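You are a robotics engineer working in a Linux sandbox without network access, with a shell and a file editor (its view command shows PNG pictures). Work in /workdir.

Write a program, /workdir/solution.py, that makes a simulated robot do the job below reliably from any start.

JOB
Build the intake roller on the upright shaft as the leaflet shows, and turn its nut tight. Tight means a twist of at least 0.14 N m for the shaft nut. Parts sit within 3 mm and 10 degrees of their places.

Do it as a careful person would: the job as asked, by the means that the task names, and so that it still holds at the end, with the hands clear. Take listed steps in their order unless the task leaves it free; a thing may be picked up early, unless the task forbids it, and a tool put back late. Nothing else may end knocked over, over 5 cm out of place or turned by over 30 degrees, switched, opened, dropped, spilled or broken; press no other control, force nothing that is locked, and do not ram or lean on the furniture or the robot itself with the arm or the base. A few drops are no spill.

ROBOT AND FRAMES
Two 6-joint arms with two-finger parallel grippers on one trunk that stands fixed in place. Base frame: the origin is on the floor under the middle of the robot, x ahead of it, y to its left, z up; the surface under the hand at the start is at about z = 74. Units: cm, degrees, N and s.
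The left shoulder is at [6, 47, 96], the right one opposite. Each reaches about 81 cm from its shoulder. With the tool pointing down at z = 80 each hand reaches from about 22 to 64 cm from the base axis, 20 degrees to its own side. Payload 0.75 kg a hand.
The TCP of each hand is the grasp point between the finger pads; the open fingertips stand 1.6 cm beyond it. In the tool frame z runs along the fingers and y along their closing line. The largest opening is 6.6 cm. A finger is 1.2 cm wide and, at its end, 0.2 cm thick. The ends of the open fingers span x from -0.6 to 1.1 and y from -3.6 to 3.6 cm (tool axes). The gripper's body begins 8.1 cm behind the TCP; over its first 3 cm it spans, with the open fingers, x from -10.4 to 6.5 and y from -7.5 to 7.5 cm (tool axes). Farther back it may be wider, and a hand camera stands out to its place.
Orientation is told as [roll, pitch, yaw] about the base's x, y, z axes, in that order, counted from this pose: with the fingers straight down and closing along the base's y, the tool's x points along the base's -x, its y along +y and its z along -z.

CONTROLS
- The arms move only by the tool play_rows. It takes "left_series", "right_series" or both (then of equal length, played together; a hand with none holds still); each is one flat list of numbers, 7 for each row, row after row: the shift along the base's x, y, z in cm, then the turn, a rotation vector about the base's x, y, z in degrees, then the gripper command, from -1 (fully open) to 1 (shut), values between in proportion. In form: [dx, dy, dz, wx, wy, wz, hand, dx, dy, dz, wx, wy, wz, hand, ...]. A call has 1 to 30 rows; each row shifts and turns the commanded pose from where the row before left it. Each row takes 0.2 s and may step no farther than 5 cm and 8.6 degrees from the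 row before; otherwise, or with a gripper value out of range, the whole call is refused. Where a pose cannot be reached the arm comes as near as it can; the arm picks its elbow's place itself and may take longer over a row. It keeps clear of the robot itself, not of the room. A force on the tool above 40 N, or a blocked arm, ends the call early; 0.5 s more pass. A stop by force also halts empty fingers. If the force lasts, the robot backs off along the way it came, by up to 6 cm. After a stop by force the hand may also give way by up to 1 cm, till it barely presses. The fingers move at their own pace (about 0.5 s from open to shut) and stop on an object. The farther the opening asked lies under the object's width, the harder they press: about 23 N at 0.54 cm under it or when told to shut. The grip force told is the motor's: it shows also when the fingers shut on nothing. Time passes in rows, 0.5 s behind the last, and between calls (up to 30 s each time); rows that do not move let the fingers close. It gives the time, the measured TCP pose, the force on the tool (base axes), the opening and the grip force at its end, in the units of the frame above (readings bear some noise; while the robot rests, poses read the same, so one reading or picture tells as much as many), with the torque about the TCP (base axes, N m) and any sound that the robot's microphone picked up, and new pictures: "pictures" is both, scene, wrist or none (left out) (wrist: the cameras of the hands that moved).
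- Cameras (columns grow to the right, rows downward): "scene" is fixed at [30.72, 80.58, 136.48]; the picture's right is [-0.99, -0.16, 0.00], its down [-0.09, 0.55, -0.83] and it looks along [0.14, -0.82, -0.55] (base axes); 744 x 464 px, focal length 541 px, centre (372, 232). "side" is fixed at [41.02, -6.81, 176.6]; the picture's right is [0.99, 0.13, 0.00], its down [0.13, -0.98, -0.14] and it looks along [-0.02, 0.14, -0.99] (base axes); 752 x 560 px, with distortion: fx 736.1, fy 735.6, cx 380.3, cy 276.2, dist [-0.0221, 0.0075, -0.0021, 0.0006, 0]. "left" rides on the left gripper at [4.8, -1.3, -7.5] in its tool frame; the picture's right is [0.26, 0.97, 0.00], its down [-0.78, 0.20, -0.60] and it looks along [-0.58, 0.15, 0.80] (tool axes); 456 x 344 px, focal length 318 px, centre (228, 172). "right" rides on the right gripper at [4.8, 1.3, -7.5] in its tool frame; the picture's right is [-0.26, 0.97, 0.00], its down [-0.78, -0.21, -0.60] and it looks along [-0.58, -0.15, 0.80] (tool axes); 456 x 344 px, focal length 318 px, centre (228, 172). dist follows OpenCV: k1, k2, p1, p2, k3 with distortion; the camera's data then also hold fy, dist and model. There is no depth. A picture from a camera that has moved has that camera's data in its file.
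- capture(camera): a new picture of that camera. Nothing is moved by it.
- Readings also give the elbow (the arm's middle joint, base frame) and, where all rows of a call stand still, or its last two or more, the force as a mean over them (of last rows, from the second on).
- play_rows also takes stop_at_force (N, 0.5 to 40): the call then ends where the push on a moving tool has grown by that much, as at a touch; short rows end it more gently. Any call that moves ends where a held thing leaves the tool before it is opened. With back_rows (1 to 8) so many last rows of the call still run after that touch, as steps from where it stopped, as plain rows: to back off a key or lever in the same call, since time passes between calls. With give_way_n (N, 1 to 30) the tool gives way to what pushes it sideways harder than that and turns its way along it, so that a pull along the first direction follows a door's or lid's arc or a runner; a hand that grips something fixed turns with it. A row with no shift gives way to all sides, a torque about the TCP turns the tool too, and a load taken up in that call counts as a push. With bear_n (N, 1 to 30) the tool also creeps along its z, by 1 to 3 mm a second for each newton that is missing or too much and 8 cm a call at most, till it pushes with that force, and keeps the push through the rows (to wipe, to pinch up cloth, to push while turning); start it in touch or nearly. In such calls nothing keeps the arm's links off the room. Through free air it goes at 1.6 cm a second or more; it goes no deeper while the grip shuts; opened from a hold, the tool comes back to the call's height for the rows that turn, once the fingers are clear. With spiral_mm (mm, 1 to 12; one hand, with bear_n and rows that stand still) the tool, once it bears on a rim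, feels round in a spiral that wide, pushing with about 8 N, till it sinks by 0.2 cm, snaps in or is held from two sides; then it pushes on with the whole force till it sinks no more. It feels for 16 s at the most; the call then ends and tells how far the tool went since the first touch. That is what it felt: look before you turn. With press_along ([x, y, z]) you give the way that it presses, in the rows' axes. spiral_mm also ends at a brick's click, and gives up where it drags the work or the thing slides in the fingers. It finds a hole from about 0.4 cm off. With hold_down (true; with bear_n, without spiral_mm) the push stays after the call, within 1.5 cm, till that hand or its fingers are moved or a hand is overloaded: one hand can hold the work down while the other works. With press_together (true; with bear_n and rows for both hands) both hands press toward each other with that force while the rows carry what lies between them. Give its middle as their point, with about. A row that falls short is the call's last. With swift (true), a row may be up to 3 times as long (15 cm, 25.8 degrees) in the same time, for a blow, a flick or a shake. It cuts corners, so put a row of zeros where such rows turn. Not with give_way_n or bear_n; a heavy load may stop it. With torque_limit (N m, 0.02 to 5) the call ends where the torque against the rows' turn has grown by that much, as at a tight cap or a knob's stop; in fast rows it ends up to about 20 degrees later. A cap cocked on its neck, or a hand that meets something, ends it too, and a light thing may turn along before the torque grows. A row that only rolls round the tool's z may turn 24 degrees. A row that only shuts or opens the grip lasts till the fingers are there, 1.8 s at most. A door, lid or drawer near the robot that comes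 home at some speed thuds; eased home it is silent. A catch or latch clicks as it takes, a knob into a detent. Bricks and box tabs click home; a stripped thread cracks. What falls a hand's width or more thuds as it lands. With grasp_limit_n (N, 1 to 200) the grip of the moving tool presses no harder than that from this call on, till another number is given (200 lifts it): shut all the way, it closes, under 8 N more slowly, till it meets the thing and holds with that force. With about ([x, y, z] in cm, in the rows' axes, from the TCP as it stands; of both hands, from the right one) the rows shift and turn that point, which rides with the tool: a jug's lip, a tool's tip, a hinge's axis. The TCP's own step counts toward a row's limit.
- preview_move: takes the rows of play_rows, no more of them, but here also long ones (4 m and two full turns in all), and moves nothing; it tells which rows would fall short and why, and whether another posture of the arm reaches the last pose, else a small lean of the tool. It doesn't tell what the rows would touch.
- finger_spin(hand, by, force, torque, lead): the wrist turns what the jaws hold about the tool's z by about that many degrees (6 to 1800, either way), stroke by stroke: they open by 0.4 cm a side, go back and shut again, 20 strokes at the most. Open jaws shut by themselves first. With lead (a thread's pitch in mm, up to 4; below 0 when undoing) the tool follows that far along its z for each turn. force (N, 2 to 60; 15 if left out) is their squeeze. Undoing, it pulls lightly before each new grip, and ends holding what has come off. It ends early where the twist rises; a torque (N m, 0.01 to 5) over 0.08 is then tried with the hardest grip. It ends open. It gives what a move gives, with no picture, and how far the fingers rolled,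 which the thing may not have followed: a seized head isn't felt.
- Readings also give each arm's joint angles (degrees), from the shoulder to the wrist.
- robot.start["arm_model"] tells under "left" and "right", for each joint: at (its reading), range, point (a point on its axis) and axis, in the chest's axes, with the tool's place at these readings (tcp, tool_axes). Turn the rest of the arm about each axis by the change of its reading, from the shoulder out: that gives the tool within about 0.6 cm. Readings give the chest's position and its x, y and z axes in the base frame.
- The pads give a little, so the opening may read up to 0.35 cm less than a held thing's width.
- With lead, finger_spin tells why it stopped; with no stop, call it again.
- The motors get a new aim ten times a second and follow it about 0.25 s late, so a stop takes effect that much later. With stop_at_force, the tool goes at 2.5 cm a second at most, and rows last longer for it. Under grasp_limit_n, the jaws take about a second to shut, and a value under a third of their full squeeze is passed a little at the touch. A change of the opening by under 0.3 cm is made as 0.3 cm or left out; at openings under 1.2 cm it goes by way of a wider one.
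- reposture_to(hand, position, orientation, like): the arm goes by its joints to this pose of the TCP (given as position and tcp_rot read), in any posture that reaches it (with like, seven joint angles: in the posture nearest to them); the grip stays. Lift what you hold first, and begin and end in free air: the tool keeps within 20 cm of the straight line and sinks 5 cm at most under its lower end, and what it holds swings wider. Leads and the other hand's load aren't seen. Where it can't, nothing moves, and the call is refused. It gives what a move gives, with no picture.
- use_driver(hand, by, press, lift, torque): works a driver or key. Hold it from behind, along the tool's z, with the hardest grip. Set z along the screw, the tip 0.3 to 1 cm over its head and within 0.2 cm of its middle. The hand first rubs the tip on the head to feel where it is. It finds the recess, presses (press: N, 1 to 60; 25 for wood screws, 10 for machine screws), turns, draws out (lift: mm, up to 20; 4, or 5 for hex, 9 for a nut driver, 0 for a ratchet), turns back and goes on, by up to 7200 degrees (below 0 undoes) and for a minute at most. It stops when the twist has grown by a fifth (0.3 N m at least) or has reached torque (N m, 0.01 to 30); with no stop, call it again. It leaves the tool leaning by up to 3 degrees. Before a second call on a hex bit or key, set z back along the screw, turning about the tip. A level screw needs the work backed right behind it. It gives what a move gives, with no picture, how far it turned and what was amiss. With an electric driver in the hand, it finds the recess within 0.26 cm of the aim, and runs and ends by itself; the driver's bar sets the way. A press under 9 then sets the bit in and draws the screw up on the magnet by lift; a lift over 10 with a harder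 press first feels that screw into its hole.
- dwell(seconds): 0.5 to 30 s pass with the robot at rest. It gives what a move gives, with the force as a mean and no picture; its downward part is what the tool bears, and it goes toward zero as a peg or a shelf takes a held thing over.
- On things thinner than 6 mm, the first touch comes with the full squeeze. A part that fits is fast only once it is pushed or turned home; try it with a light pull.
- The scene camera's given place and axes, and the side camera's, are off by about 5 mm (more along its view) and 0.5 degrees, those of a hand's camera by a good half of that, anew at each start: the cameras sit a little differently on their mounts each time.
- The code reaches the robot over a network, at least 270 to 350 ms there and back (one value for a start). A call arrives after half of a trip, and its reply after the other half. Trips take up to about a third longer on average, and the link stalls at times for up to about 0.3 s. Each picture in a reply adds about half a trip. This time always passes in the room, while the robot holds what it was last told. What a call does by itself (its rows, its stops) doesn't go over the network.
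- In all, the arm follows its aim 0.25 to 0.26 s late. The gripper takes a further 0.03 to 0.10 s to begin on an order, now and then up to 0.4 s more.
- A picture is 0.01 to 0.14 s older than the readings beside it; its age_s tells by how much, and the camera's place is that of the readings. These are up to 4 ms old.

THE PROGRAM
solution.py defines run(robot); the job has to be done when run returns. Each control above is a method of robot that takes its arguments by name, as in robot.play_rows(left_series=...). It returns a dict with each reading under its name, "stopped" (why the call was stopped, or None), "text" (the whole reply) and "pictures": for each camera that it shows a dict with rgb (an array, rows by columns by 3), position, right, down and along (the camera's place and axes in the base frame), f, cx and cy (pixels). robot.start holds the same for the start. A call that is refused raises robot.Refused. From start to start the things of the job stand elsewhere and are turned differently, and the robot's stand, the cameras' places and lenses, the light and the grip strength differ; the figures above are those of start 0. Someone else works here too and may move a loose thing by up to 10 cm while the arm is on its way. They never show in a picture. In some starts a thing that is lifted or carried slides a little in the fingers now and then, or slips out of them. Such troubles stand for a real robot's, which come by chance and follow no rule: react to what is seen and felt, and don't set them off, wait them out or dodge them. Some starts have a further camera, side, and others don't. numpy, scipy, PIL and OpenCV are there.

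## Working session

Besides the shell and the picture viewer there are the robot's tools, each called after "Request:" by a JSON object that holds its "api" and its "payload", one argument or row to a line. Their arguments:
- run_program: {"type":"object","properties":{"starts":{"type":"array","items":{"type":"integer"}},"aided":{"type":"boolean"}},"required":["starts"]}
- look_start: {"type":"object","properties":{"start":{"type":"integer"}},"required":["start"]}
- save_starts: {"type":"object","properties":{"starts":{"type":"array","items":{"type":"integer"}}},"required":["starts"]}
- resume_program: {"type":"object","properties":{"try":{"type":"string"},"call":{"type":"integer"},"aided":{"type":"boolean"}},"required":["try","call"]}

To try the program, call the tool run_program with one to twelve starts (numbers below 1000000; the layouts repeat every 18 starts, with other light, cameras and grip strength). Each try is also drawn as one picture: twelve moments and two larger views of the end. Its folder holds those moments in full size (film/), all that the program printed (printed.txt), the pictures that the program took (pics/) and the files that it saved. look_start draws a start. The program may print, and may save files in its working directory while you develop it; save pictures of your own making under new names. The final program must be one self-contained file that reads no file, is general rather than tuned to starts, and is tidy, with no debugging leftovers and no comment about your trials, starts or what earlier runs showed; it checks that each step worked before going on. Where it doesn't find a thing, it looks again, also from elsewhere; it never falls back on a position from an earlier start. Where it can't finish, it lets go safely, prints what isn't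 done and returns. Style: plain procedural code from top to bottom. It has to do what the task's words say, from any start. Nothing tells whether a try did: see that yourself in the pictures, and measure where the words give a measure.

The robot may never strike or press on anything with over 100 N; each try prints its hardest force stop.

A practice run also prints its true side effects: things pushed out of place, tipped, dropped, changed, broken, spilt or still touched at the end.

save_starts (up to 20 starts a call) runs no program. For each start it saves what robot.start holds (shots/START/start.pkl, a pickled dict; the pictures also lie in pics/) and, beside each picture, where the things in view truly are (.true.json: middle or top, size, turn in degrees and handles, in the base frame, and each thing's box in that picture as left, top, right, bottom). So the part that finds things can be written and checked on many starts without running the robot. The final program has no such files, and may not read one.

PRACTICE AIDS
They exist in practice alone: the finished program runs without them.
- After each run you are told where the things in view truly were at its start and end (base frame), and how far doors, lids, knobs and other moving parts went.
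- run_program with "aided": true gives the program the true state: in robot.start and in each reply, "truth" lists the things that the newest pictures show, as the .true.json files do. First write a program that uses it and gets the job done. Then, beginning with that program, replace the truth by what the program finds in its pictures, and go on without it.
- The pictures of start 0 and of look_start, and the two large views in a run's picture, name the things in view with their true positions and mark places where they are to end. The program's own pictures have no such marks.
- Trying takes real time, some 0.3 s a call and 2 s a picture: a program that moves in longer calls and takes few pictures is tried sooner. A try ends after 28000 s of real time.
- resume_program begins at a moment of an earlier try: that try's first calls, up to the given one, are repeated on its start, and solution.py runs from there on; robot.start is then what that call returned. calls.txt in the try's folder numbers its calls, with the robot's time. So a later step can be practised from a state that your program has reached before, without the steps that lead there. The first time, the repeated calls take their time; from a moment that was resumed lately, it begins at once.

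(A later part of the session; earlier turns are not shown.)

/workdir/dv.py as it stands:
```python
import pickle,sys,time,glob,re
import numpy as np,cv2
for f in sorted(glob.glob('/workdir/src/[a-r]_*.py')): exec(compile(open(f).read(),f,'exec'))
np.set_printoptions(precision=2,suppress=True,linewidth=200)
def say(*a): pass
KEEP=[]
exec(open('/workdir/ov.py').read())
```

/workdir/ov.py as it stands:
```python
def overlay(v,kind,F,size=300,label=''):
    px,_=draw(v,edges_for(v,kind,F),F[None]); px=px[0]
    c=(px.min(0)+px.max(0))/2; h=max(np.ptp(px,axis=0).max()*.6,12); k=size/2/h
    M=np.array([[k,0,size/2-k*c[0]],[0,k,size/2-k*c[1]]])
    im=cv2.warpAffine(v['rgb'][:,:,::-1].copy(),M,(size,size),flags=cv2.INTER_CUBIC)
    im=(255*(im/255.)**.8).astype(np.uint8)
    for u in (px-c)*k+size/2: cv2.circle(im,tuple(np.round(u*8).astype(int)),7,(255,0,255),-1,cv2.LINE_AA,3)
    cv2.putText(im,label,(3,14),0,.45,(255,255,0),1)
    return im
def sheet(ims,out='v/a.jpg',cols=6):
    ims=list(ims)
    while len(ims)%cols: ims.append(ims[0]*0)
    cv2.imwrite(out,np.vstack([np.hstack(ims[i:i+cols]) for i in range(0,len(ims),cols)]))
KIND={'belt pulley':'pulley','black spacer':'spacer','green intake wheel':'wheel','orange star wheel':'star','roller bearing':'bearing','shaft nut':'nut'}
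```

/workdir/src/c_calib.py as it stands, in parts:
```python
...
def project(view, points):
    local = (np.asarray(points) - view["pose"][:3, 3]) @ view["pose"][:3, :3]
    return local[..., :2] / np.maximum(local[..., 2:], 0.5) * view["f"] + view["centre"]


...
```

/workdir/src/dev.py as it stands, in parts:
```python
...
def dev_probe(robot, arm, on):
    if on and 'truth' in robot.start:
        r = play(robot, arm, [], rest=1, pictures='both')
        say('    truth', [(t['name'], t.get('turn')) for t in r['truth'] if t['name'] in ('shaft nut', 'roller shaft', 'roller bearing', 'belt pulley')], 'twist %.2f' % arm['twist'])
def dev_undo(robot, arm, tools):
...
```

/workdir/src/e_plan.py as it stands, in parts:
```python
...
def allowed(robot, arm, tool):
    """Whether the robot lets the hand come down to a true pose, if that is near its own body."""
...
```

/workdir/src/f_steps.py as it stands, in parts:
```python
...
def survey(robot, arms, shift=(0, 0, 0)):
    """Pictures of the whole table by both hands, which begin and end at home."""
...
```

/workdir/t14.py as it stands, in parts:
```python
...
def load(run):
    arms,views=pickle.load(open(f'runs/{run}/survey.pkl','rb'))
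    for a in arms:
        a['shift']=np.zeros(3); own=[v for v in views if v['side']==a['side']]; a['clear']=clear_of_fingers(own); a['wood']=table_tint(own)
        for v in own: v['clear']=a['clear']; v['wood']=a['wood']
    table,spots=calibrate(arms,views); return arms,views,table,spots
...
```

Request:
{"api": "run_program", "payload": {
  "starts": [0,41,52,55,46,45],
  "aided": true
}}

```text
start 0: the program ran to its end; ended at 1115 s after 671 calls; force stops 0; side effects: none; picture: runs/022_start0/film.png
truly, at the start (base frame, cm): belt pulley middle [39.5, 0.5, 74.8], turned -178.0 degrees; black spacer middle [29.9, 10.8, 74.8], turned 72.0 degrees; green intake wheel middle [47.5, 20.9, 75.0], turned 156.0 degrees; black spacer middle [56.9, 36.2, 74.8], turned -22.0 degrees; orange star wheel middle [48.3, -15.5, 74.7], turned -85.0 degrees; black spacer middle [56.2, 31.5, 74.8], turned 69.0 degrees; green intake wheel middle [58.0, 6.0, 75.0], turned 90.0 degrees; roller bearing middle [49.8, -5.3, 74.4], turned -108.0 degrees; shaft nut middle [26.1, 6.1, 74.7], turned 123.0 degrees; roller shaft middle [46.0, 8.0, 83.0], turned -90.0 degrees; worn wheel middle [43.0, -32.0, 75.7], turned -90.0 degrees; output carrier middle [39.5, 46.0, 75.8], turned -50.0 degrees; cover nut middle [32.0, 50.0, 74.8], turned -90.0 degrees; axle nut middle [47.0, -47.0, 82.4], turned -90.0 degrees
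truly, at the end (base frame, cm): belt pulley middle [46.0, 8.0, 78.4], turned 146.0 degrees; black spacer middle [46.0, 8.0, 86.6], turned 118.0 degrees; green intake wheel middle [46.0, 8.0, 81.9], turned 146.0 degrees; black spacer middle [46.0, 8.0, 80.1], turned -1.0 degrees; orange star wheel middle [46.0, 8.0, 85.2], turned -33.0 degrees; black spacer middle [46.0, 8.0, 83.7], turned 31.0 degrees; green intake wheel middle [46.0, 8.0, 88.4], turned 147.0 degrees; roller bearing middle [46.0, 8.0, 89.9], turned -93.0 degrees; shaft nut middle [46.0, 8.0, 91.2], turned -72.0 degrees; axle nut middle [47.0, -47.0, 82.4], turned -90.0 degrees; cover nut middle [32.0, 50.0, 74.8], turned -90.0 degrees; red fork leg middle [47.0, -49.2, 81.2], turned -89.0 degrees; output carrier middle [39.5, 46.0, 75.8], turned -50.0 degrees; worn wheel middle [43.0, -32.0, 75.7], turned -90.0 degrees; new wheel middle [47.0, -47.0, 78.9], turned -90.0 degrees; gearbox cover middle [51.0, 49.5, 74.4], turned -95.0 degrees
Trying again: the left arm was stopped.
The nut bears a twist of 0.21 N m.

start 41: the program ran to its end; ended at 1190 s after 750 calls; force stops 0; side effects: none; picture: runs/022_start41/film.png
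truly, at the start (base frame, cm): belt pulley middle [34.7, -15.0, 74.8], turned 34.0 degrees; black spacer middle [62.0, 24.1, 74.8], turned 152.0 degrees; green intake wheel middle [37.1, 5.5, 75.0], turned 51.0 degrees; black spacer middle [54.6, 25.9, 74.8], turned 93.0 degrees; orange star wheel middle [45.3, -16.9, 74.7], turned -166.0 degrees; black spacer middle [41.8, 17.3, 74.8], turned -156.0 degrees; green intake wheel middle [42.1, 24.7, 75.0], turned 78.0 degrees; roller bearing middle [45.5, 11.1, 74.4], turned -130.0 degrees; shaft nut middle [59.4, -12.2, 74.7], turned 159.0 degrees; roller shaft middle [51.0, 3.0, 83.0], turned -90.0 degrees; worn wheel middle [48.0, -37.0, 75.7], turned -90.0 degrees; output carrier middle [44.5, 41.0, 75.8], turned -50.0 degrees; axle nut middle [52.0, -52.0, 82.4], turned -90.0 degrees; cover nut middle [37.0, 45.0, 74.8], turned -90.0 degrees; new wheel middle [52.0, -52.0, 78.9], turned -90.0 degrees; red fork leg middle [52.0, -54.2, 81.2], turned -89.0 degrees
truly, at the end (base frame, cm): belt pulley middle [51.0, 3.0, 78.4], turned 27.0 degrees; black spacer middle [51.0, 3.0, 83.7], turned 87.0 degrees; green intake wheel middle [51.0, 3.0, 88.4], turned -33.0 degrees; black spacer middle [51.0, 3.1, 80.1], turned 12.0 degrees; orange star wheel middle [51.0, 3.0, 85.2], turned 147.0 degrees; black spacer middle [51.0, 3.1, 86.6], turned -103.0 degrees; green intake wheel middle [51.0, 3.0, 81.9], turned 147.0 degrees; roller bearing middle [51.0, 3.0, 89.9], turned -90.0 degrees; shaft nut middle [51.0, 3.0, 91.2], turned -42.0 degrees; cover nut middle [37.0, 45.0, 74.8], turned -90.0 degrees; cover nut middle [37.5, 52.0, 74.8], turned -90.0 degrees; output carrier middle [44.5, 41.0, 75.8], turned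 -50.0 degrees; worn wheel middle [48.0, -37.0, 75.7], turned -90.0 degrees; output bearing middle [45.0, 49.5, 74.5], turned -90.0 degrees; axle nut middle [52.0, -52.0, 82.4], turned -90.0 degrees; planet gear middle [38.0, 58.5, 74.5], turned -90.0 degrees
The nut bears a twist of 0.15 N m.

start 52: the program ran to its end; ended at 1393 s after 883 calls; force stops 0; side effects: none; picture: runs/022_start52/film.png
truly, at the start (base frame, cm): belt pulley middle [34.7, -9.2, 74.8], turned 83.0 degrees; black spacer middle [45.2, 20.0, 74.8], turned -106.0 degrees; green intake wheel middle [45.7, 9.0, 75.0], turned 176.0 degrees; black spacer middle [47.0, -17.9, 74.8], turned 173.0 degrees; orange star wheel middle [55.1, 5.4, 74.7], turned -96.0 degrees; black spacer middle [52.6, -32.5, 74.8], turned -44.0 degrees; green intake wheel middle [33.5, 9.0, 75.0], turned -48.0 degrees; roller bearing middle [65.2, -19.4, 74.4], turned -105.0 degrees; shaft nut middle [42.4, -2.7, 74.7], turned 26.0 degrees; roller shaft middle [51.0, -7.0, 83.0], turned -90.0 degrees; cover nut middle [37.0, 35.0, 74.8], turned -90.0 degrees; output carrier middle [44.5, 31.0, 75.8], turned -50.0 degrees
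truly, at the end (base frame, cm): belt pulley middle [51.0, -7.0, 78.4], turned 147.0 degrees; black spacer middle [51.0, -7.0, 86.6], turned -107.0 degrees; green intake wheel middle [51.0, -7.0, 88.4], turned 147.0 degrees; black spacer middle [51.0, -7.0, 80.1], turned 115.0 degrees; orange star wheel middle [51.0, -7.0, 85.2], turned -94.0 degrees; black spacer middle [51.0, -7.0, 83.7], turned 33.0 degrees; green intake wheel middle [51.0, -7.0, 81.9], turned -94.0 degrees; roller bearing middle [51.0, -7.0, 89.9], turned -93.0 degrees; shaft nut middle [51.0, -7.0, 91.2], turned 99.0 degrees; cover nut middle [37.5, 42.0, 74.8], turned -90.0 degrees; planet gear middle [38.0, 48.5, 74.5], turned -90.0 degrees; output bearing middle [45.0, 39.5, 74.5], turned -90.0 degrees; output carrier middle [44.5, 31.0, 75.8], turned -50.0 degrees; worn wheel middle [48.0, -47.0, 75.7], turned -90.0 degrees; steering motor middle [52.0, 51.0, 79.6], turned -90.0 degrees; axle nut middle [52.0, -62.0, 82.4], turned -90.0 degrees
Trying again: the fingers met something at the bearing.
Trying again: the fingers missed the nut.
Trying again: the right arm was stopped.
Trying again: the fingers missed the nut.
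Trying again: the right arm was stopped.
The nut bears a twist of 0.19 N m.

start 55: the program ran to its end; ended at 677 s after 397 calls; force stops 0; side effects: none; picture: runs/022_start55/film.png
truly, at the start (base frame, cm): belt pulley middle [43.8, 8.4, 74.8], turned -105.0 degrees; black spacer middle [44.6, -5.8, 74.8], turned -60.0 degrees; green intake wheel middle [30.9, -13.4, 75.0], turned 8.0 degrees; black spacer middle [19.2, 1.2, 74.8], turned -105.0 degrees; orange star wheel middle [37.4, -22.0, 74.7], turned -103.0 degrees; black spacer middle [27.7, 18.3, 74.8], turned 122.0 degrees; green intake wheel middle [45.6, -12.5, 75.0], turned 16.0 degrees; roller bearing middle [24.0, -20.6, 74.4], turned 27.0 degrees; shaft nut middle [43.7, -0.2, 74.7], turned -163.0 degrees; roller shaft middle [36.0, -2.0, 83.0], turned -90.0 degrees; roller leaflet middle [65.6, 5.7, 87.3], turned -94.0 degrees; output carrier middle [29.5, 36.0, 75.8], turned -50.0 degrees; worn wheel middle [33.0, -42.0, 75.7], turned -90.0 degrees
truly, at the end (base frame, cm): belt pulley middle [36.0, -2.0, 78.4], turned -150.0 degrees; black spacer middle [36.0, -2.0, 80.1], turned -106.0 degrees; green intake wheel middle [36.0, -2.0, 81.9], turned -30.0 degrees; black spacer middle [19.2, 1.2, 74.8], turned -105.0 degrees; orange star wheel middle [36.0, -2.0, 85.2], turned -90.0 degrees; black spacer middle [36.0, -2.0, 83.7], turned 99.0 degrees; green intake wheel middle [49.7, -9.4, 75.0], turned 22.0 degrees; roller bearing middle [24.0, -20.6, 74.4], turned 27.0 degrees; shaft nut middle [43.7, -0.2, 74.7], turned -163.0 degrees; cover nut middle [22.0, 40.0, 74.8], turned -90.0 degrees; output carrier middle [29.5, 36.0, 75.8], turned -50.0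 degrees; worn wheel middle [33.0, -42.0, 75.7], turned -90.0 degrees; cover nut middle [22.5, 47.0, 74.8], turned -90.0 degrees; output bearing middle [30.0, 44.5, 74.5], turned -90.0 degrees; axle nut middle [37.0, -57.0, 82.4], turned -90.0 degrees; planet gear middle [23.0, 53.5, 74.5], turned -90.0 degrees
Trying again: the fingers missed the wheel.
Not done: the spacer was not found

start 46: the program ran to its end; ended at 618 s after 374 calls; force stops 0; side effects: none; picture: runs/022_start46/film.png
truly, at the start (base frame, cm): belt pulley middle [41.6, -11.0, 74.8], turned -82.0 degrees; black spacer middle [28.8, -4.2, 74.8], turned 167.0 degrees; green intake wheel middle [40.4, 26.2, 75.0], turned -81.0 degrees; black spacer middle [19.0, 10.8, 74.8], turned 156.0 degrees; orange star wheel middle [41.5, 13.2, 74.7], turned -100.0 degrees; black spacer middle [27.4, 5.3, 74.8], turned 116.0 degrees; green intake wheel middle [48.4, 1.0, 75.0], turned 8.0 degrees; roller bearing middle [30.4, -16.2, 74.4], turned -177.0 degrees; shaft nut middle [47.3, -10.6, 74.7], turned 21.0 degrees; roller shaft middle [36.0, 3.0, 83.0], turned -90.0 degrees; worn wheel middle [33.0, -37.0, 75.7], turned -90.0 degrees; roller leaflet middle [66.9, 6.9, 87.3], turned -98.0 degrees; output carrier middle [29.5, 41.0, 75.8], turned -50.0 degrees
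truly, at the end (base frame, cm): belt pulley middle [36.0, 3.0, 78.4], turned -90.0 degrees; black spacer middle [36.0, 3.0, 80.1], turned -140.0 degrees; green intake wheel middle [36.0, 3.0, 81.9], turned -90.0 degrees; black spacer middle [19.0, 10.8, 74.8], turned 156.0 degrees; orange star wheel middle [36.0, 3.0, 85.2], turned -90.0 degrees; black spacer middle [36.0, 3.0, 83.7], turned 112.0 degrees; green intake wheel middle [48.4, 1.0, 75.0], turned 8.0 degrees; roller bearing middle [30.4, -16.2, 74.4], turned -177.0 degrees; shaft nut middle [47.3, -10.6, 74.7], turned 21.0 degrees; axle nut middle [37.0, -52.0, 82.4], turned -90.0 degrees; cover nut middle [22.0, 45.0, 74.8], turned -90.0 degrees; output carrier middle [29.5, 41.0, 75.8], turned -50.0 degrees; worn wheel middle [33.0, -37.0, 75.7], turned -90.0 degrees; red fork leg middle [37.0, -54.2, 81.2], turned -89.0 degrees; new wheel middle [37.0, -52.0, 78.9], turned -90.0 degrees; output bearing middle [30.0, 49.5, 74.5], turned -90.0 degrees
Not done: the spacer was not found

start 45: the program ran to its end; ended at 1031 s after 613 calls; force stops 0; side effects: none; picture: runs/022_start45/film.png
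truly, at the start (base frame, cm): belt pulley middle [27.3, -26.5, 74.8], turned 104.0 degrees; black spacer middle [53.8, -7.1, 74.8], turned -169.0 degrees; green intake wheel middle [51.7, -32.4, 75.0], turned -66.0 degrees; black spacer middle [45.3, -36.6, 74.8], turned -68.0 degrees; orange star wheel middle [59.7, -19.6, 74.7], turned -163.0 degrees; black spacer middle [35.9, -26.0, 74.8], turned 31.0 degrees; green intake wheel middle [53.5, 5.4, 75.0], turned 151.0 degrees; roller bearing middle [44.3, -12.7, 74.4], turned -48.0 degrees; shaft nut middle [33.7, -9.1, 74.7], turned 171.0 degrees; roller shaft middle [46.0, -22.0, 83.0], turned -90.0 degrees; output carrier middle [39.5, 16.0, 75.8], turned -50.0 degrees; cover nut middle [32.0, 20.0, 74.8], turned -90.0 degrees; cover nut middle [32.5, 27.0, 74.8], turned -90.0 degrees; output bearing middle [40.0, 24.5, 74.5], turned -90.0 degrees; gearbox cover middle [51.0, 19.5, 74.4], turned -95.0 degrees; planet gear middle [33.0, 33.5, 74.5], turned -90.0 degrees
truly, at the end (base frame, cm): belt pulley middle [46.0, -22.0, 78.4], turned 83.0 degrees; black spacer middle [46.0, -22.0, 86.6], turned 175.0 degrees; green intake wheel middle [46.0, -22.0, 81.9], turned -37.0 degrees; black spacer middle [46.0, -22.0, 80.1], turned -52.0 degrees; orange star wheel middle [46.0, -22.0, 85.2], turned -157.0 degrees; black spacer middle [46.0, -22.0, 83.7], turned 4.0 degrees; green intake wheel middle [46.0, -22.0, 88.4], turned 143.0 degrees; roller bearing middle [46.0, -22.0, 89.9], turned -94.0 degrees; shaft nut middle [46.0, -22.0, 91.2], turned -125.0 degrees; planet gear middle [33.0, 33.5, 74.5], turned -90.0 degrees; cover nut middle [32.5, 27.0, 74.8], turned -90.0 degrees; roller shaft middle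 [46.0, -22.0, 83.0], turned -93.0 degrees; steering motor middle [47.0, 36.0, 79.6], turned -90.0 degrees; cover nut middle [32.0, 20.0, 74.8], turned -90.0 degrees; output bearing middle [40.0, 24.5, 74.5], turned -90.0 degrees; planet cage middle [39.5, 56.0, 75.2], turned -75.0 degrees
Trying again: the pulley is not where it was.
The nut bears a twist of 0.19 N m.
```

```bash
cd /workdir; awk 'NR%12==1' mem.txt | cut -c1-90 | head -30; for s in 0 41 52 55 46 45; do echo == $s $(grep CHECKPOINT runs/022_start$s/dbg.txt | awk '{print $4}' | tr '\n' ' ') $(ls -l --time-style=+%H:%M runs/022_start$s/printed.txt | awk '{print $6}'); done
```

```text
16:38 Mem: 3984 282 3771 13 109 3701 0.00 0.00 0.00 2/125 3700
16:42 Mem: 3984 1385 2498 13 322 2599 0.71 0.39 0.15 2/157 3830
16:46 Mem: 3984 1415 2529 13 262 2569 0.13 0.23 0.13 2/157 3904
16:50 Mem: 3984 1423 2540 13 244 2560 0.08 0.15 0.11 1/158 3978
16:54 Mem: 3984 1395 2558 13 255 2589 0.07 0.10 0.09 2/156 4050
16:58 Mem: 3984 956 2959 13 294 3028 0.05 0.09 0.09 2/147 4142
17:02 Mem: 3984 945 3069 13 186 3039 0.00 0.03 0.06 2/145 4214
17:06 Mem: 3984 941 3085 13 163 3043 0.30 0.10 0.07 4/145 4286
17:10 Mem: 3984 947 3077 13 166 3037 0.00 0.04 0.05 2/145 4358
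17:14 Mem: 3984 955 3068 13 170 3029 0.03 0.02 0.03 2/145 4430
17:18 Mem: 3984 957 3067 13 167 3026 0.00 0.02 0.02 1/145 4502
17:22 Mem: 3984 969 3052 13 173 3015 0.00 0.01 0.00 2/145 4574
17:26 Mem: 3984 852 3157 13 197 3132 0.00 0.02 0.00 2/142 4657
17:30 Mem: 3984 706 3315 13 175 3278 0.00 0.01 0.00 2/135 4738
17:34 Mem: 3984 469 3542 13 193 3515 0.00 0.00 0.00 2/132 4811
17:38 Mem: 3984 428 3610 13 139 3556 0.00 0.00 0.00 2/130 4892
== 0 16:41 16:43 16:44 16:46 16:47 16:50 16:51 16:53 16:55 17:26
== 41 16:42 16:43 16:45 16:46 16:48 16:50 16:52 16:54 16:56 17:34
== 52 16:42 16:44 16:45 16:47 16:48 16:51 16:54 16:55 16:57 17:41
== 55 16:42 16:45 16:46 16:48 16:50 16:51 16:57
== 46 16:42 16:44 16:45 16:47 16:48 16:50 16:55
== 45 16:42 16:43 16:45 16:47 16:48 16:50 16:51 16:54 16:55 17:24
```

```bash
cd /workdir && for s in 0 41; do echo == $s; grep -v "steer\|keep" runs/022_start$s/dbg.txt | awk '/CHECKPOINT 8/{f=1} f' | tail -62 | sed "s/'shaft nut'/nut/;s/'roller shaft'/SH/;s/'roller bearing'/br/;s/'belt pulley'/pu/" | paste -sd' ' | sed 's/   turned/\nturned/g;s/   k /\nk /g;s/nut at/\nnut at/g;s/UNDO/\nUNDO/' | tr -s ' ' | cut -c1-200; done
```

```text
== 0

UNDO @568 17:18 truth [(pu, 147.0), (br, -93.0), (nut, -77.0), (SH, -93.0)] twist 0.01
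k 5 twist -0.10 truth [(pu, 153.0), (br, -87.0), (nut, -71.0), (SH, -86.0)] twist -0.06
k 4 twist -0.16 truth [(pu, 154.0), (br, -86.0), (nut, -70.0), (SH, -86.0)] twist -0.16
k 3 twist -0.15 truth [(pu, 154.0), (br, -86.0), (nut, -70.0), (SH, -86.0)] twist -0.13
k 2 twist -0.18 truth [(pu, 154.0), (br, -86.0), (nut, -70.0), (SH, -86.0)] twist -0.19
k 1 twist -0.11 truth [(pu, 154.0), (br, -86.0), (nut, -70.0), (SH, -86.0)] twist -0.12
k 0 twist -0.04 truth [(pu, 150.0), (br, -89.0), (nut, -73.0), (SH, -89.0)] twist -0.02 STOPPED stopped in row 2 (left hand): the held thing left the tool; the commanded pose is now the measured one [
nut at [-0.01 0.01 16.39] 0.64
turned 30 twist 0.15 err [1.53 0.33 0.22] 2.48 grip 22.7 truth [(pu, 145.0), (br, -94.0), (nut, -79.0), (SH, -95.0)] twist 0.17
turned 30 twist 0.20 err [1.82 0.34 1.8 ] 2.48 grip 22.9 truth [(pu, 145.0), (br, -95.0), (nut, -79.0), (SH, -95.0)] twist 0.19
turned 30 twist 0.21 err [ 1.23 0.24 -1.28] 2.48 grip 22.5 truth [(pu, 145.0), (br, -95.0), (nut, -79.0), (SH, -95.0)] twist 0.21
turned 30 twist 0.20 err [ 1.22 0.24 -0.08] 2.48 grip 22.9 truth [(pu, 145.0), (br, -95.0), (nut, -79.0), (SH, -95.0)] twist 0.15
turned 30 twist 0.16 err [1.32 0.45 1.69] 2.48 grip 23.3 truth [(pu, 144.0), (br, -95.0), (nut, -79.0), (SH, -94.0)] twist 0.17 
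nut at [-0.01 -0. 16.41] 0.67 UNDO @636 17:23 truth [(pu, 147.0), (br, -92.0), (nut, -76.0), (SH, -91.0)] twist 0.06
k 5 twist -0.09 truth [(pu, 152.0), (br, -87.0), (nut, -71.0), (SH, -86.0)] twist -0.01
k 4 twist -0.14 truth [(pu, 152.0), (br, -86.0), (nut, -70.0), (SH, -86.0)] twist -0.12
k 3 twist -0.19 truth [(pu, 152.0), (br, -86.0), (nut, -65.0), (SH, -86.0)] twist -0.21
k 2 twist -0.06 truth [(pu, 151.0), (br, -87.0), (nut, -57.0), (SH, -86.0)] twist -0.09
k 1 twist -0.03 truth [(pu, 150.0), (br, -88.0), (nut, -49.0), (SH, -87.0)] twist -0.01
k 0 twist -0.05 truth [(pu, 151.0), (br, -88.0), (nut, -42.0), (SH, -87.0)] twist -0.05
k 1 twist 0.03 truth [(pu, 145.0), (br, -94.0), (nut, -48.0), (SH, -93.0)] twist 0.02
k 2 twist 0.02 truth [(pu, 145.0), (br, -93.0), (nut, -56.0), (SH, -93.0)] twist 0.04
k 3 twist 0.11 truth [(pu, 144.0), (br, -94.0), (nut, -63.0), (SH, -94.0)] twist 0.03
k 4 twist 0.09 truth [(pu, 144.0), (br, -95.0), (nut, -68.0), (SH, -94.0)] twist 0.12
k 5 twist 0.14 truth [(pu, 143.0), (br, -95.0), (nut, -73.0), (SH, -94.0)] twist 0.16
k 6 twist 0.20 truth [(pu, 143.0), (br, -95.0), (nut, -76.0), (SH, -95.0)] twist 0.18
k 7 twist 0.17 truth [(pu, 144.0), (br, -95.0), (nut, -76.0), (SH, -94.0)] twist 0.12 truth [(pu, 146.0), (br, -93.0), (nut, -72.0), (SH, -90.0)] twist 0.00 travel 2 2.4 [ 24. 38. 106.]
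== 41
 truth [(pu, 28.0), (br, -92.0), (nut, 52.0), (SH, -92.0)] twist -0.01
turned 30 twist 0.06 err [ 2.31 -0.51 0.4 ] 2.48 grip 22.8 truth [(pu, 28.0), (br, -92.0), (nut, 22.0), (SH, -92.0)] twist 0.03
turned 60 twist -0.01 err [ 1.43 -1.18 0.21] 2.48 grip 22.6 truth [(pu, 29.0), (br, -91.0), (nut, -7.0), (SH, -91.0)] twist 0.01
turned 90 twist 0.04 err [0.76 0.76 0.42] 2.48 grip 22.5 truth [(pu, 26.0), (br, -94.0), (nut, -36.0), (SH, -94.0)] twist 0.07
turned 30 twist 0.10 err [ 1.57 -0.07 -0.96] 2.52 grip 22.8 truth [(pu, 25.0), (br, -95.0), (nut, -47.0), (SH, -95.0)] twist 0.09
turned 30 twist 0.12 err [ 2.85 0.01 -0.72] 2.48 grip 22.9 truth [(pu, 26.0), (br, -94.0), (nut, -47.0), (SH, -94.0)] twist 0.06
turned 30 twist 0.02 err [ 2.53 0.01 -0.49] 2.44 grip 22.6 truth [(pu, 26.0), (br, -94.0), (nut, -46.0), (SH, -94.0)] twist 0.12
turned 30 twist 0.06 err [ 1.33 0.32 -0.89] 2.52 grip 23.1 truth [(pu, 25.0), (br, -95.0), (nut, -48.0), (SH, -95.0)] twist 0.13
turned 30 twist 0.07 err [ 1.33 0.07 -0.63] 2.52 grip 22.6 truth [(pu, 24.0), (br, -95.0), (nut, -50.0), (SH, -95.0)] twist 0.07
turned 30 twist 0.09 err [ 2.01 0.13 -0.34] 2.48 grip 23.3 truth [(pu, 23.0), (br, -95.0), (nut, -50.0), (SH, -95.0)] twist 0.11
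turned 30 twist 0.09 err [ 2.33 -0.12 -0.65] 2.48 grip 22.9 truth [(pu, 23.0), (br, -95.0), (nut, -50.0), (SH, -95.0)] twist 0.09
turned 30 twist 0.08 err [ 1.95 0.06 -0.82] 2.48 grip 22.2 truth [(pu, 23.0), (br, -95.0), (nut, -52.0), (SH, -95.0)] twist 0.09
turned 30 twist 0.08 err [ 2.11 -0.23 -1.27] 2.48 grip 23.1 truth [(pu, 23.0), (br, -95.0), (nut, -52.0), (SH, -95.0)] twist 0.06
turned 30 twist 0.07 err [ 2.17 -0.01 -1.3 ] 2.48 grip 23.0 truth [(pu, 23.0), (br, -95.0), (nut, -52.0), (SH, -95.0)] twist 0.09
turned 30 twist 0.09 err [ 1.86 0.03 -0.38] 2.48 grip 22.9 truth [(pu, 23.0), (br, -95.0), (nut, -52.0), (SH, -95.0)] twist 0.03
turned 30 twist 0.15 err [ 1.94 0.39 -0.43] 2.48 grip 22.6 truth [(pu, 22.0), (br, -95.0), (nut, -52.0), (SH, -95.0)] twist 0.10 
nut at [-0.01 0. 16.36] 0.86 
UNDO @715 17:30 truth [(pu, 24.0), (br, -92.0), (nut, -50.0), (SH, -93.0)] twist -0.05
k 5 twist -0.02 truth [(pu, 31.0), (br, -85.0), (nut, -43.0), (SH, -86.0)] twist 0.00
k 4 twist -0.12 truth [(pu, 32.0), (br, -85.0), (nut, -42.0), (SH, -85.0)] twist -0.10
k 3 twist -0.04 truth [(pu, 32.0), (br, -85.0), (nut, -41.0), (SH, -85.0)] twist -0.02
k 2 twist -0.13 truth [(pu, 32.0), (br, -85.0), (nut, -40.0), (SH, -85.0)] twist -0.14
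k 1 twist -0.12 truth [(pu, 32.0), (br, -85.0), (nut, -35.0), (SH, -85.0)] twist -0.11
k 0 twist -0.09 truth [(pu, 32.0), (br, -85.0), (nut, -27.0), (SH, -86.0)] twist -0.08
k 1 twist -0.03 truth [(pu, 25.0), (br, -92.0), (nut, -33.0), (SH, -92.0)] twist -0.02
k 2 twist 0.03 truth [(pu, 23.0), (br, -94.0), (nut, -38.0), (SH, -94.0)] twist 0.04
k 3 twist 0.14 truth [(pu, 22.0), (br, -94.0), (nut, -43.0), (SH, -95.0)] twist 0.09
k 4 twist 0.09 truth [(pu, 23.0), (br, -94.0), (nut, -46.0), (SH, -94.0)] twist 0.08
k 5 twist 0.01 truth [(pu, 25.0), (br, -91.0), (nut, -43.0), (SH, -92.0)] twist 0.03
k 6 twist -0.05 truth [(pu, 26.0), (br, -90.0), (nut, -42.0), (SH, -90.0)] twist -0.01
k 7 twist -0.12 truth [(pu, 27.0), (br, -90.0), (nut, -41.0), (SH, -89.0)] twist -0.14 truth [(pu, 27.0), (br, -90.0), (nut, -42.0), (SH, -90.0)] twist 0.07 travel 2 2.4 [ 24. 38. 106.]
```

```bash
cd /workdir
for s in 52 45; do echo == $s; grep "nut lean" runs/022_start$s/dbg.txt; grep -v "steer\|keep" runs/022_start$s/dbg.txt | awk '/CHECKPOINT 8/{f=1} f' | tail -$([ $s = 52 ] && echo 140 || echo 44) | sed "s/'shaft nut'/nut/;s/'roller shaft'/SH/;s/('roller bearing', [-0-9.]*), //;s/('belt pulley', [-0-9.]*), //" | paste -sd' ' | sed 's/   turned/\nturned/g;s/   k /\nk /g;s/nut at/\nnut at/g;s/UNDO/\nUNDO/;s/MISHAP/\nMISHAP/g' | tr -s ' ' | cut -c1-130; done; grep "nut lean" runs/022_start41/dbg.txt
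```

```text
== 52
nut lean [(0, -5), (0, -10), (0, -15), (12, -20), (13, -25), (13, -30), (13, -35), (13, -40)]
 turned 97 twist 0.02 err [0.87 0.16 0.12] 2.46 grip 32.6 truth [(nut, 143.0), (SH, -93.0)] twist -0.00
turned 30 twist -0.00 err [ 0.08 -0.18 0.38] 2.46 grip 33.1 truth [(nut, 113.0), (SH, -93.0)] twist 0.01
turned 60 twist 0.05 err [-0.05 -0.52 0.57] 2.46 grip 33.4 truth [(nut, 83.0), (SH, -93.0)] twist 0.04
turned 90 twist 0.07 err [-0.88 -0.73 0.41] 2.46 grip 32.6 truth [(nut, 52.0), (SH, -93.0)] twist 0.07
turned 97 twist 0.06 err [ 0.37 -0.15 0.48] 2.46 grip 32.8 truth [(nut, 44.0), (SH, -93.0)] twist 0.06
turned 30 twist -0.00 err [-0.03 -0.49 -1.17] 2.43 grip 33.1 truth [(nut, 15.0), (SH, -93.0)] twist -0.04
turned 60 twist 0.01 err [ 0.15 -0.23 -0.67] 2.43 grip 33.3 truth [(nut, -15.0), (SH, -93.0)] twist 0.02
turned 90 twist 0.03 err [-0.08 0.06 -0.94] 2.43 grip 33.2 truth [(nut, -45.0), (SH, -93.0)] twist 0.03
turned 97 twist 0.05 err [ 0.87 0.43 -0.98] 2.43 grip 32.9 truth [(nut, -53.0), (SH, -93.0)] twist 0.02 
nut at [ 0.02 -0. 16.48] 0.91
turned 30 twist -0.02 err [ 0.27 -0.49 -1.19] 2.46 grip 32.8 truth [(nut, -83.0), (SH, -93.0)] twist -0.04
turned 60 twist -0.01 err [-0.25 -0.93 -1.21] 2.46 grip 32.5 truth [(nut, -113.0), (SH, -93.0)] twist 0.05
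turned 90 twist 0.07 err [-0.28 -0.45 -0.87] 2.46 grip 32.7 truth [(nut, -143.0), (SH, -93.0)] twist 0.01
turned 97 twist 0.06 err [-0.03 -0.75 -1.09] 2.46 grip 32.7 truth [(nut, -151.0), (SH, -93.0)] twist 0.09
turned 30 twist 0.03 err [ 0.48 -0.28 0.37] 2.46 grip 33.3 truth [(nut, -180.0), (SH, -93.0)] twist 0.03
turned 60 twist 0.04 err [-0.24 -0.92 0.46] 2.46 grip 33.3 truth [(nut, 150.0), (SH, -93.0)] twist 0.00
turned 90 twist 0.08 err [ 0.03 -1.23 0.7 ] 2.46 grip 32.7 truth [(nut, 120.0), (SH, -94.0)] twist 0.07
turned 97 twist 0.13 err [ 0.08 -1.24 0.68] 2.46 grip 32.9 truth [(nut, 113.0), (SH, -94.0)] twist 0.12
turned 30 twist 0.14 err [ 0.78 -0.58 0.97] 2.46 grip 32.1 truth [(nut, 94.0), (SH, -95.0)] twist 0.11
turned 30 twist 0.18 err [ 0.77 1.34 -0.02] 2.37 grip 32.9 truth [(nut, 93.0), (SH, -95.0)] twist 0.16
turned 30 twist 0.15 err [1.77 2.54 1.36] 2.37 grip 30.3 truth [(nut, 93.0), (SH, -95.0)] twist 0.15 STOPPED stopped in row 4 (rig
MISHAP the right arm was stopped @640 17:24 travel 2 2.4 [49.64 -8.16 96.01] on shaft? nut colour at expected 0.38 27 on shaft [ 0
nut at [ 0.02 -0.01 16.4 ] 0.83
turned 30 twist 0.19 err [ 0.68 1.32 -1.26] 2.37 grip 30.4 truth [(nut, 94.0), (SH, -95.0)] twist 0.13
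turned 30 twist 0.13 err [ 0.68 1.43 -0.35] 2.4 grip 32.5 truth [(nut, 93.0), (SH, -95.0)] twist 0.17
turned 30 twist 0.14 err [1.49 1.52 1.14] 2.37 grip 32.6 truth [(nut, 93.0), (SH, -96.0)] twist 0.15
turned 30 twist 0.16 err [ 1.18 1.61 -0.27] 2.37 grip 33.5 truth [(nut, 93.0), (SH, -96.0)] twist 0.17
turned 30 twist 0.15 err [ 0.87 1.52 -1.86] 2.4 grip 32.6 truth [(nut, 93.0), (SH, -95.0)] twist 0.16
turned 30 twist 0.13 err [0.98 1.43 1.64] 2.37 grip 33.2 truth [(nut, 93.0), (SH, -95.0)] twist 0.25
turned 30 twist 0.16 err [0.98 1.43 1.24] 2.4 grip 30.6 truth [(nut, 94.0), (SH, -95.0)] twist 0.17
turned 30 twist 0.14 err [ 1.07 2.03 -1.36] 2.4 grip 32.5 truth [(nut, 93.0), (SH, -96.0)] twist 0.17
turned 30 twist 0.19 err [ 1.28 2.02 -0.36] 2.37 grip 32.9 truth [(nut, 93.0), (SH, -96.0)] twist 0.21
turned 30 twist 0.14 err [ 1.78 2.32 -0.37] 2.4 grip 32.5 truth [(nut, 93.0), (SH, -96.0)] twist 0.18
turned 30 twist 0.16 err [1.49 2.74 3.14] 2.4 grip 30.8 truth [(nut, 93.0), (SH, -95.0)] twist 0.16 
MISHAP the fingers missed the nut @735 17:29 travel 3 2.4 [49.64 -8.16 96.01] on shaft? nut colour at expected 0.39 27 on shaft [ 
nut at [ 0.02 -0.01 16.41] 0.88
turned 30 twist 0.16 err [1.78 2.32 0.33] 2.4 grip 33.2 truth [(nut, 93.0), (SH, -96.0)] twist 0.17 STOPPED stopped in row 4 (righ
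MISHAP the right arm was stopped @756 17:31 travel 2 2.4 [49.64 -8.16 96.01] on shaft? nut colour at expected 0.40 27 on shaft [ 0
nut at [ 0.02 -0.01 16.37] 0.82
turned 30 twist 0.19 err [ 0.58 1.11 -0.85] 2.37 grip 33.6 truth [(nut, 94.0), (SH, -94.0)] twist 0.19
turned 30 twist 0.13 err [0.49 1.23 1.06] 2.37 grip 30.0 truth [(nut, 95.0), (SH, -94.0)] twist 0.22
turned 30 twist 0.06 err [-0.9 -2.49 -1.13] 2.46 grip 33.4 truth [(nut, 93.0), (SH, -95.0)] twist 0.15
turned 30 twist 0.14 err [ 0.27 1.13 -1.14] 2.37 grip 33.8 truth [(nut, 94.0), (SH, -94.0)] twist 0.17
turned 30 twist 0.15 err [-0.12 0.62 -2.14] 2.37 grip 30.6 truth [(nut, 95.0), (SH, -94.0)] twist 0.17
turned 30 twist 0.17 err [ 0.48 -0.8 -2.86] 2.46 grip 33.0 truth [(nut, 93.0), (SH, -96.0)] twist 0.16
turned 30 twist 0.14 err [1.28 2.13 0.15] 2.37 grip 33.1 truth [(nut, 93.0), (SH, -96.0)] twist 0.16
turned 30 twist 0.14 err [ 1.08 1.62 -0.65] 2.37 grip 32.9 truth [(nut, 93.0), (SH, -95.0)] twist 0.17
turned 30 twist 0.16 err [ 1.08 1.63 -0.25] 2.37 grip 33.0 truth [(nut, 93.0), (SH, -96.0)] twist 0.18
turned 30 twist 0.13 err [ 1.17 1.92 -0.75] 2.4 grip 30.2 truth [(nut, 93.0), (SH, -96.0)] twist 0.18
turned 30 twist 0.10 err [ 1.38 1.92 -0.96] 2.37 grip 32.9 truth [(nut, 93.0), (SH, -96.0)] twist 0.17
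turned 30 twist 0.15 err [ 1.08 1.92 -0.15] 2.37 grip 33.3 truth [(nut, 93.0), (SH, -96.0)] twist 0.18 
nut at [ 0.03 -0.01 16.39] 0.82 
UNDO @848 17:37 truth [(nut, 98.0), (SH, -91.0)] twist -0.02
k 5 twist -0.15 truth [(nut, 104.0), (SH, -85.0)] twist -0.13
k 4 twist -0.18 truth [(nut, 110.0), (SH, -85.0)] twist -0.19
k 3 twist -0.12 truth [(nut, 118.0), (SH, -85.0)] twist -0.11
k 2 twist -0.04 truth [(nut, 126.0), (SH, -86.0)] twist -0.00
k 1 twist 0.01 truth [(nut, 134.0), (SH, -87.0)] twist 0.03
k 0 twist -0.01 truth [(nut, 142.0), (SH, -87.0)] twist 0.01
k 1 twist 0.02 truth [(nut, 134.0), (SH, -93.0)] twist -0.04
k 2 twist -0.05 truth [(nut, 126.0), (SH, -93.0)] twist -0.03
k 3 twist 0.01 truth [(nut, 119.0), (SH, -94.0)] twist 0.02
k 4 twist 0.07 truth [(nut, 112.0), (SH, -94.0)] twist 0.07
k 5 twist 0.13 truth [(nut, 105.0), (SH, -95.0)] twist 0.11
k 6 twist 0.20 truth [(nut, 98.0), (SH, -95.0)] twist 0.20
k 7 twist 0.21 truth [(nut, 92.0), (SH, -96.0)] twist 0.16 truth [(nut, 99.0), (SH, -90.0)] twist -0.03 travel 2 2.4 [ 24. -38. 10
== 45
nut lean [(13, -5), (13, -10), (13, -15), (13, -20), (13, -25), (13, -30), (13, -35), (13, -40)]
 truth [(nut, -125.0), (SH, -95.0)] twist 0.15
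turned 30 twist 0.16 err [-0.83 -1.9 -0.26] 2.48 grip 20.6 truth [(nut, -124.0), (SH, -94.0)] twist 0.15
turned 30 twist 0.13 err [-0.63 -1.01 -0.27] 2.47 grip 21.9 truth [(nut, -124.0), (SH, -94.0)] twist 0.15
turned 30 twist 0.18 err [-0.43 -1.91 -0.26] 2.47 grip 22.2 truth [(nut, -125.0), (SH, -94.0)] twist 0.17
turned 30 twist 0.19 err [-0.33 -2.1 0.63] 2.47 grip 22.0 truth [(nut, -125.0), (SH, -94.0)] twist 0.17
turned 30 twist 0.11 err [-0.53 -2.1 0.24] 2.47 grip 22.2 truth [(nut, -125.0), (SH, -94.0)] twist 0.16
turned 30 twist 0.13 err [-0.13 -2.2 0.33] 2.48 grip 22.6 truth [(nut, -125.0), (SH, -94.0)] twist 0.18 
nut at [-0.01 -0.01 16.35] 0.65 
UNDO @578 17:21 truth [(nut, -121.0), (SH, -91.0)] twist 0.02
k 5 twist -0.17 truth [(nut, -116.0), (SH, -86.0)] twist -0.17
k 4 twist -0.12 truth [(nut, -116.0), (SH, -86.0)] twist -0.15
k 3 twist -0.20 truth [(nut, -116.0), (SH, -85.0)] twist -0.21
k 2 twist -0.17 truth [(nut, -116.0), (SH, -86.0)] twist -0.13
k 1 twist -0.27 truth [(nut, -115.0), (SH, -85.0)] twist -0.24
k 0 twist -0.16 truth [(nut, -107.0), (SH, -85.0)] twist -0.18
k 1 twist 0.03 truth [(nut, -113.0), (SH, -91.0)] twist 0.04
k 2 twist 0.21 truth [(nut, -119.0), (SH, -94.0)] twist 0.18
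k 3 twist 0.20 truth [(nut, -122.0), (SH, -95.0)] twist 0.17
k 4 twist 0.17 truth [(nut, -125.0), (SH, -95.0)] twist 0.19
k 5 twist 0.20 truth [(nut, -125.0), (SH, -95.0)] twist 0.20
k 6 twist 0.21 truth [(nut, -126.0), (SH, -95.0)] twist 0.21
k 7 twist 0.21 truth [(nut, -126.0), (SH, -95.0)] twist 0.13 truth [(nut, -125.0), (SH, -93.0)] twist -0.02 travel 2 2.4 [ 24. -38
nut lean [(0, -5), (0, -10), (0, -15), (0, -20), (9, -25), (11, -30), (13, -35), (13, -40)]
```

```bash
cd /workdir && grep "blob spacer\|^back\|^table" runs/022_start55/dbg.txt runs/022_start46/dbg.txt | cut -c6-160; grep -B14 -A10 "MISHAP the fingers met" runs/022_start52/dbg.txt | grep -v keep | cut -c1-200; grep -B12 -A6 "MISHAP the fingers missed" runs/022_start55/dbg.txt | grep -v keep| cut -c1-200;  grep -B4 -A6 "MISHAP" runs/022_start45/dbg.txt | grep -v keep| cut -c1-200; grep HEARD runs/022*/dbg.txt
```

```text
022_start55/dbg.txt:table 74.2051852963203 2993 (array([-0.23, -0.2 ,  0.03,  0.53, -1.54,  0.45]), array([ 0.04, -0.16, -0.  ]), array([ 0.42,  0.02, -0.4
022_start55/dbg.txt:  blob spacer 0.5 [45.19 -5.96 74.19] 0.63
022_start55/dbg.txt:  blob spacer 0.48 [28.34 18.17 74.16] 0.6
022_start55/dbg.txt:  blob spacer 0.38 [41.34 35.4  74.18] 0.26
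022_start55/dbg.txt:  blob spacer 0.32 [21.47 37.88 74.21] 0.3
022_start55/dbg.txt:  blob spacer 0.31 [39.73 37.21 74.2 ] 0.24
022_start55/dbg.txt:  blob spacer 0.31 [39.44 38.68 74.19] 0.23
022_start55/dbg.txt:  blob spacer 0.31 [43.55 39.05 74.18] 0.29
022_start55/dbg.txt:  blob spacer 0.22 [18.94 -0.61 74.21] 0.3
022_start55/dbg.txt:back [55.52  0.07] bare 313 found [('wheel', 46.2, -12.7), ('wheel', 31.4, -13.5), ('star', 38.0, -22.2), ('pulley', 44.4, 8.3), ('nut'
022_start55/dbg.txt:  blob spacer 0.18 [ 47.82 -32.36  74.2 ] 0.23
022_start55/dbg.txt:  blob spacer 0.16 [ 35.59 -34.34  74.21] 0.21
022_start55/dbg.txt:  blob spacer 0.18 [ 44.88 -32.32  74.2 ] 0.29
022_start55/dbg.txt:  blob spacer 0.38 [41.31 35.41 74.16] 0.24
022_start55/dbg.txt:  blob spacer 0.31 [21.21 38.56 74.2 ] 0.14
022_start55/dbg.txt:  blob spacer 0.3 [43.5  38.74 74.2 ] 0.28
022_start55/dbg.txt:  blob spacer 0.23 [18.97  1.87 74.21] 0.3
022_start55/dbg.txt:  blob spacer 0.22 [19.07 29.51 74.2 ] 0.23
022_start55/dbg.txt:  blob spacer 0.2 [18.95 -0.57 74.21] 0.24
022_start55/dbg.txt:  blob spacer 0.18 [ 22.5  -33.37  74.22] 0.29
022_start55/dbg.txt:  blob spacer 0.17 [16.59  6.81 74.21] 0.29
022_start55/dbg.txt:  blob spacer 0.38 [41.3  35.47 74.18] 0.29
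022_start55/dbg.txt:  blob spacer 0.29 [43.45 38.78 74.19] 0.28
022_start55/dbg.txt:  blob spacer 0.2 [ 21.34 -32.69  74.21] 0.21
022_start55/dbg.txt:  blob spacer 0.19 [ 19.12 -33.08  74.2 ] 0.29
022_start55/dbg.txt:  blob spacer 0.18 [21.75 37.8  74.22] 0.34
022_start55/dbg.txt:  blob spacer 0.16 [20.6  39.59 74.2 ] 0.22
022_start55/dbg.txt:  blob spacer 0.16 [13.49 25.57 74.21] 0.29
022_start55/dbg.txt:  blob spacer 0.37 [41.31 35.43 74.16] 0.3
022_start55/dbg.txt:  blob spacer 0.31 [38.79 38.79 74.19] 0.29
022_start55/dbg.txt:  blob spacer 0.27 [43.42 38.59 74.18] 0.3
022_start55/dbg.txt:  blob spacer 0.24 [21.44 37.44 74.21] 0.28
022_start46/dbg.txt:table 74.3194036910959 2455 (array([-0.85, -0.26,  0.17,  1.91,  0.41, -0.36]), array([-0.09,  0.01,  0.  ]), array([-0.22,  0.1 ,  0.7
022_start46/dbg.txt:  blob spacer 0.49 [28.36 -4.21 74.24] 0.76
022_start46/dbg.txt:  blob spacer 0.43 [27.05  5.25 74.15] 0.77
022_start46/dbg.txt:  blob spacer 0.33 [40.46 40.44 74.25] 0.28
022_start46/dbg.txt:  blob spacer 0.26 [42.59 43.9  74.3 ] 0.32
022_start46/dbg.txt:  blob spacer 0.26 [20.93 42.27 74.32] 0.25
022_start46/dbg.txt:  blob spacer 0.16 [ 15.9  -19.27  74.32] 0.19
022_start46/dbg.txt:  blob spacer 0.15 [ 16.17 -21.87  74.33] 0.18
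022_start46/dbg.txt:back [55.67  0.14] bare 325 found [('wheel', 48.0, 0.9), ('wheel', 40.1, 26.1), ('star', 41.2, 13.1), ('pulley', 41.1, -11.1), ('nut', 
022_start46/dbg.txt:  blob spacer 0.33 [40.39 40.49 74.23] 0.33
022_start46/dbg.txt:  blob spacer 0.26 [42.55 43.82 74.31] 0.27
022_start46/dbg.txt:  blob spacer 0.25 [20.8  42.26 74.32] 0.23
022_start46/dbg.txt:  blob spacer 0.19 [ 15.94 -19.93  74.32] 0.13
022_start46/dbg.txt:  blob spacer 0.16 [ 16.03 -21.82  74.31] 0.21
022_start46/dbg.txt:  blob spacer 0.33 [40.44 40.52 74.26] 0.34
022_start46/dbg.txt:  blob spacer 0.28 [38.08 43.89 74.31] 0.24
022_start46/dbg.txt:  blob spacer 0.27 [42.51 43.74 74.3 ] 0.31
022_start46/dbg.txt:  blob spacer 0.23 [20.9  42.93 74.32] 0.25
022_start46/dbg.txt:  blob spacer 0.36 [40.39 40.35 74.24] 0.3
022_start46/dbg.txt:  blob spacer 0.29 [38.74 42.31 74.3 ] 0.33
022_start46/dbg.txt:  blob spacer 0.25 [42.49 43.58 74.32] 0.33
022_start46/dbg.txt:  blob spacer 0.23 [20.84 43.09 74.32] 0.21
on shaft? wheel colour at expected 0.37 22
on shaft [ 0.04 -0.02 -0.2 ] 0.73
CHECKPOINT 7 @340 16:55
PICK bearing right 28 25 @340 16:55
travel 4 2.4 [ 64.78 -19.69  79.88]
see bearing [ 0.03 -0.05  0.  ] 0.9 colour 0.42
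  steer [ 0.03  0.95 -0.3   0.45 -0.54 -0.07] left [ 0.03  0.14 -0.33  0.41  0.29 -0.02] mm [-0.25  1.37  0.18] F [ 2.  -0.1  2.2] bend 43
  steer [ 0.03  1.94 -0.28  0.5  -1.56 -0.14] left [ 0.03 -0.12 -0.34 -0.05 -0.07  0.24] mm [2.09 1.2  3.61] F [-6.5 -2.8  1.6] bend 43
see bearing [ 0.06  0.02 -0.02] 0.86 colour 0.39
  steer [ 0.02  0.31 -0.61 -0.03 -0.23  0.22] left [ 0.01  0.01  1.13 -0.02  0.04 -0.29] mm [-5.44 -2.33 -7.37] F [-9.6 -4.7  1.6] bend 43
MISHAP the fingers met something at the bearing @346 16:55
travel 2 2.4 [ 57.05 -21.57  88.61]
  blob bearing 0.51 [ 65.32 -19.43  73.91] 0.98
PICK bearing right 29 25 @351 16:55
travel 2 2.4 [ 64.73 -19.76  79.96]
see bearing [ 0.07  0.   -0.04] 0.95 colour 0.43
  steer [ 0.04  1.02  0.24 -0.14 -0.21  0.15] left [-0.   -0.2   0.7  -0.11  0.25  0.13] mm [-3.27 -1.73 -2.63] F [-9.1 -3.8  1.8] bend 43
  steer [-0.    1.6   0.76  0.   -1.61 -0.02] left [ 0.02  0.3  -0.14 -0.05  0.3   0.05] mm [-1.16 -0.33 -2.93] F [ 2.2 -0.8  2.3] bend 43
see bearing [-0.01  0.02 -0.05] 0.86 colour 0.45
CHECKPOINT 2 @149 16:46
PICK wheel right 46 5 @149 16:46
travel 4 2.4 [ 46.1  -12.73  80.21]
see wheel [-0.05 -0.01 -0.04] 0.79 colour 0.62
  steer [ 0.38  0.59  0.78 -0.06 -1.3   0.36] left [ 0.05 -0.16  0.55 -0.07 -0.29 -0.01] mm [-1.56 -0.98 -1.09] F [0.2 0.4 2.1] bend 66
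  steer [ 0.05  0.55  0.69 -0.07 -1.15 -0.02] left [ 0.02 -0.13  0.13  0.    0.1  -0.03] mm [-0.7  -0.39  0.5 ] F [0.6 0.8 0.9] bend 66
see wheel [ 0.03  0.   -0.03] 0.79 colour 0.57
  steer [ 0.02  1.31  0.34 -0.09 -1.65  0.01] left [-0.05 -0.17  0.16  0.02 -0.28 -0.14] mm [0.64 0.02 0.84] F [-0.7 -0.4  2.5] bend 66
  steer [-0.05  0.49  0.2   0.02 -0.97 -0.15] left [-0.   -0.16  0.19  0.12 -0.19 -0.42] mm [-0.21  0.24  0.62] F [1.2 1.6 0.7] bend 66
  steer [-0.    0.4   0.21  0.12 -0.76 -0.43] left [ 0.1   0.31 -0.3  -0.13  0.3  -0.03] mm [-0.52  0.27 -1.58] F [0.5 1.2 1.4] bend 66
MISHAP the fingers missed the wheel @158 16:47
PICK wheel right 98 5 @161 16:47
travel 3 2.4 [ 31.44 -13.63  80.16]
see wheel [-0.05 -0.01 -0.04] 0.88 colour 0.58
  steer [ 0.12  0.99  0.76  0.09 -1.72 -0.01] left [-0.03  0.02  0.59  0.12 -0.56 -0.07] mm [-1.37 -1.79 -2.4 ] F [1.  0.2 1.8] bend 96
  steer [-0.03  0.94  0.71  0.23 -1.6  -0.21] left [-0.03  0.06  0.06  0.21 -0.05 -0.14] mm [-0.45 -0.11 -0.62] F [1.2 0.7 1.8] bend 96
PICK pulley right 45 0 @58 16:42
travel 3 2.4 [ 27.18 -26.38  79.75]
see pulley [ 0.79 -0.39  0.  ] 0.17 colour 0.00
MISHAP the pulley is not where it was @60 16:42
travel 2 2.4 [ 21.95 -29.48  89.81]
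  blob pulley 0.91 [ 27.01 -18.88  73.87] 0.97
PICK pulley right 52 0 @66 16:42
travel 2 2.4 [ 27.01 -18.88  79.77]
see pulley [-0.02 -0.03 -0.04] 0.94 colour 0.90
```

```bash
cd /workdir && cat > t17.py <<'E'
exec(open('dv.py').read())
ims=[]
for s,p in ((55,(19.2,1.2)),(46,(19,10.8))):
    arms,views=pickle.load(open('runs/022_start%d/survey.pkl'%s,'rb'))
    for i,v in enumerate(views):
        px=project(v,[np.r_[p,75.6]])[0]
        if -20<px[0]<476 and -20<px[1]<364:
            im=v['rgb'][:,:,::-1].copy(); cv2.circle(im,tuple(int(x) for x in px),22,(255,0,255),1); cv2.putText(im,'%d %d'%(s,i),(5,20),0,.6,(255,255,0),2); ims.append(im)
print(len(ims)); sheet(ims,cols=3)
E
python3 t17.py
```

```text
8
```

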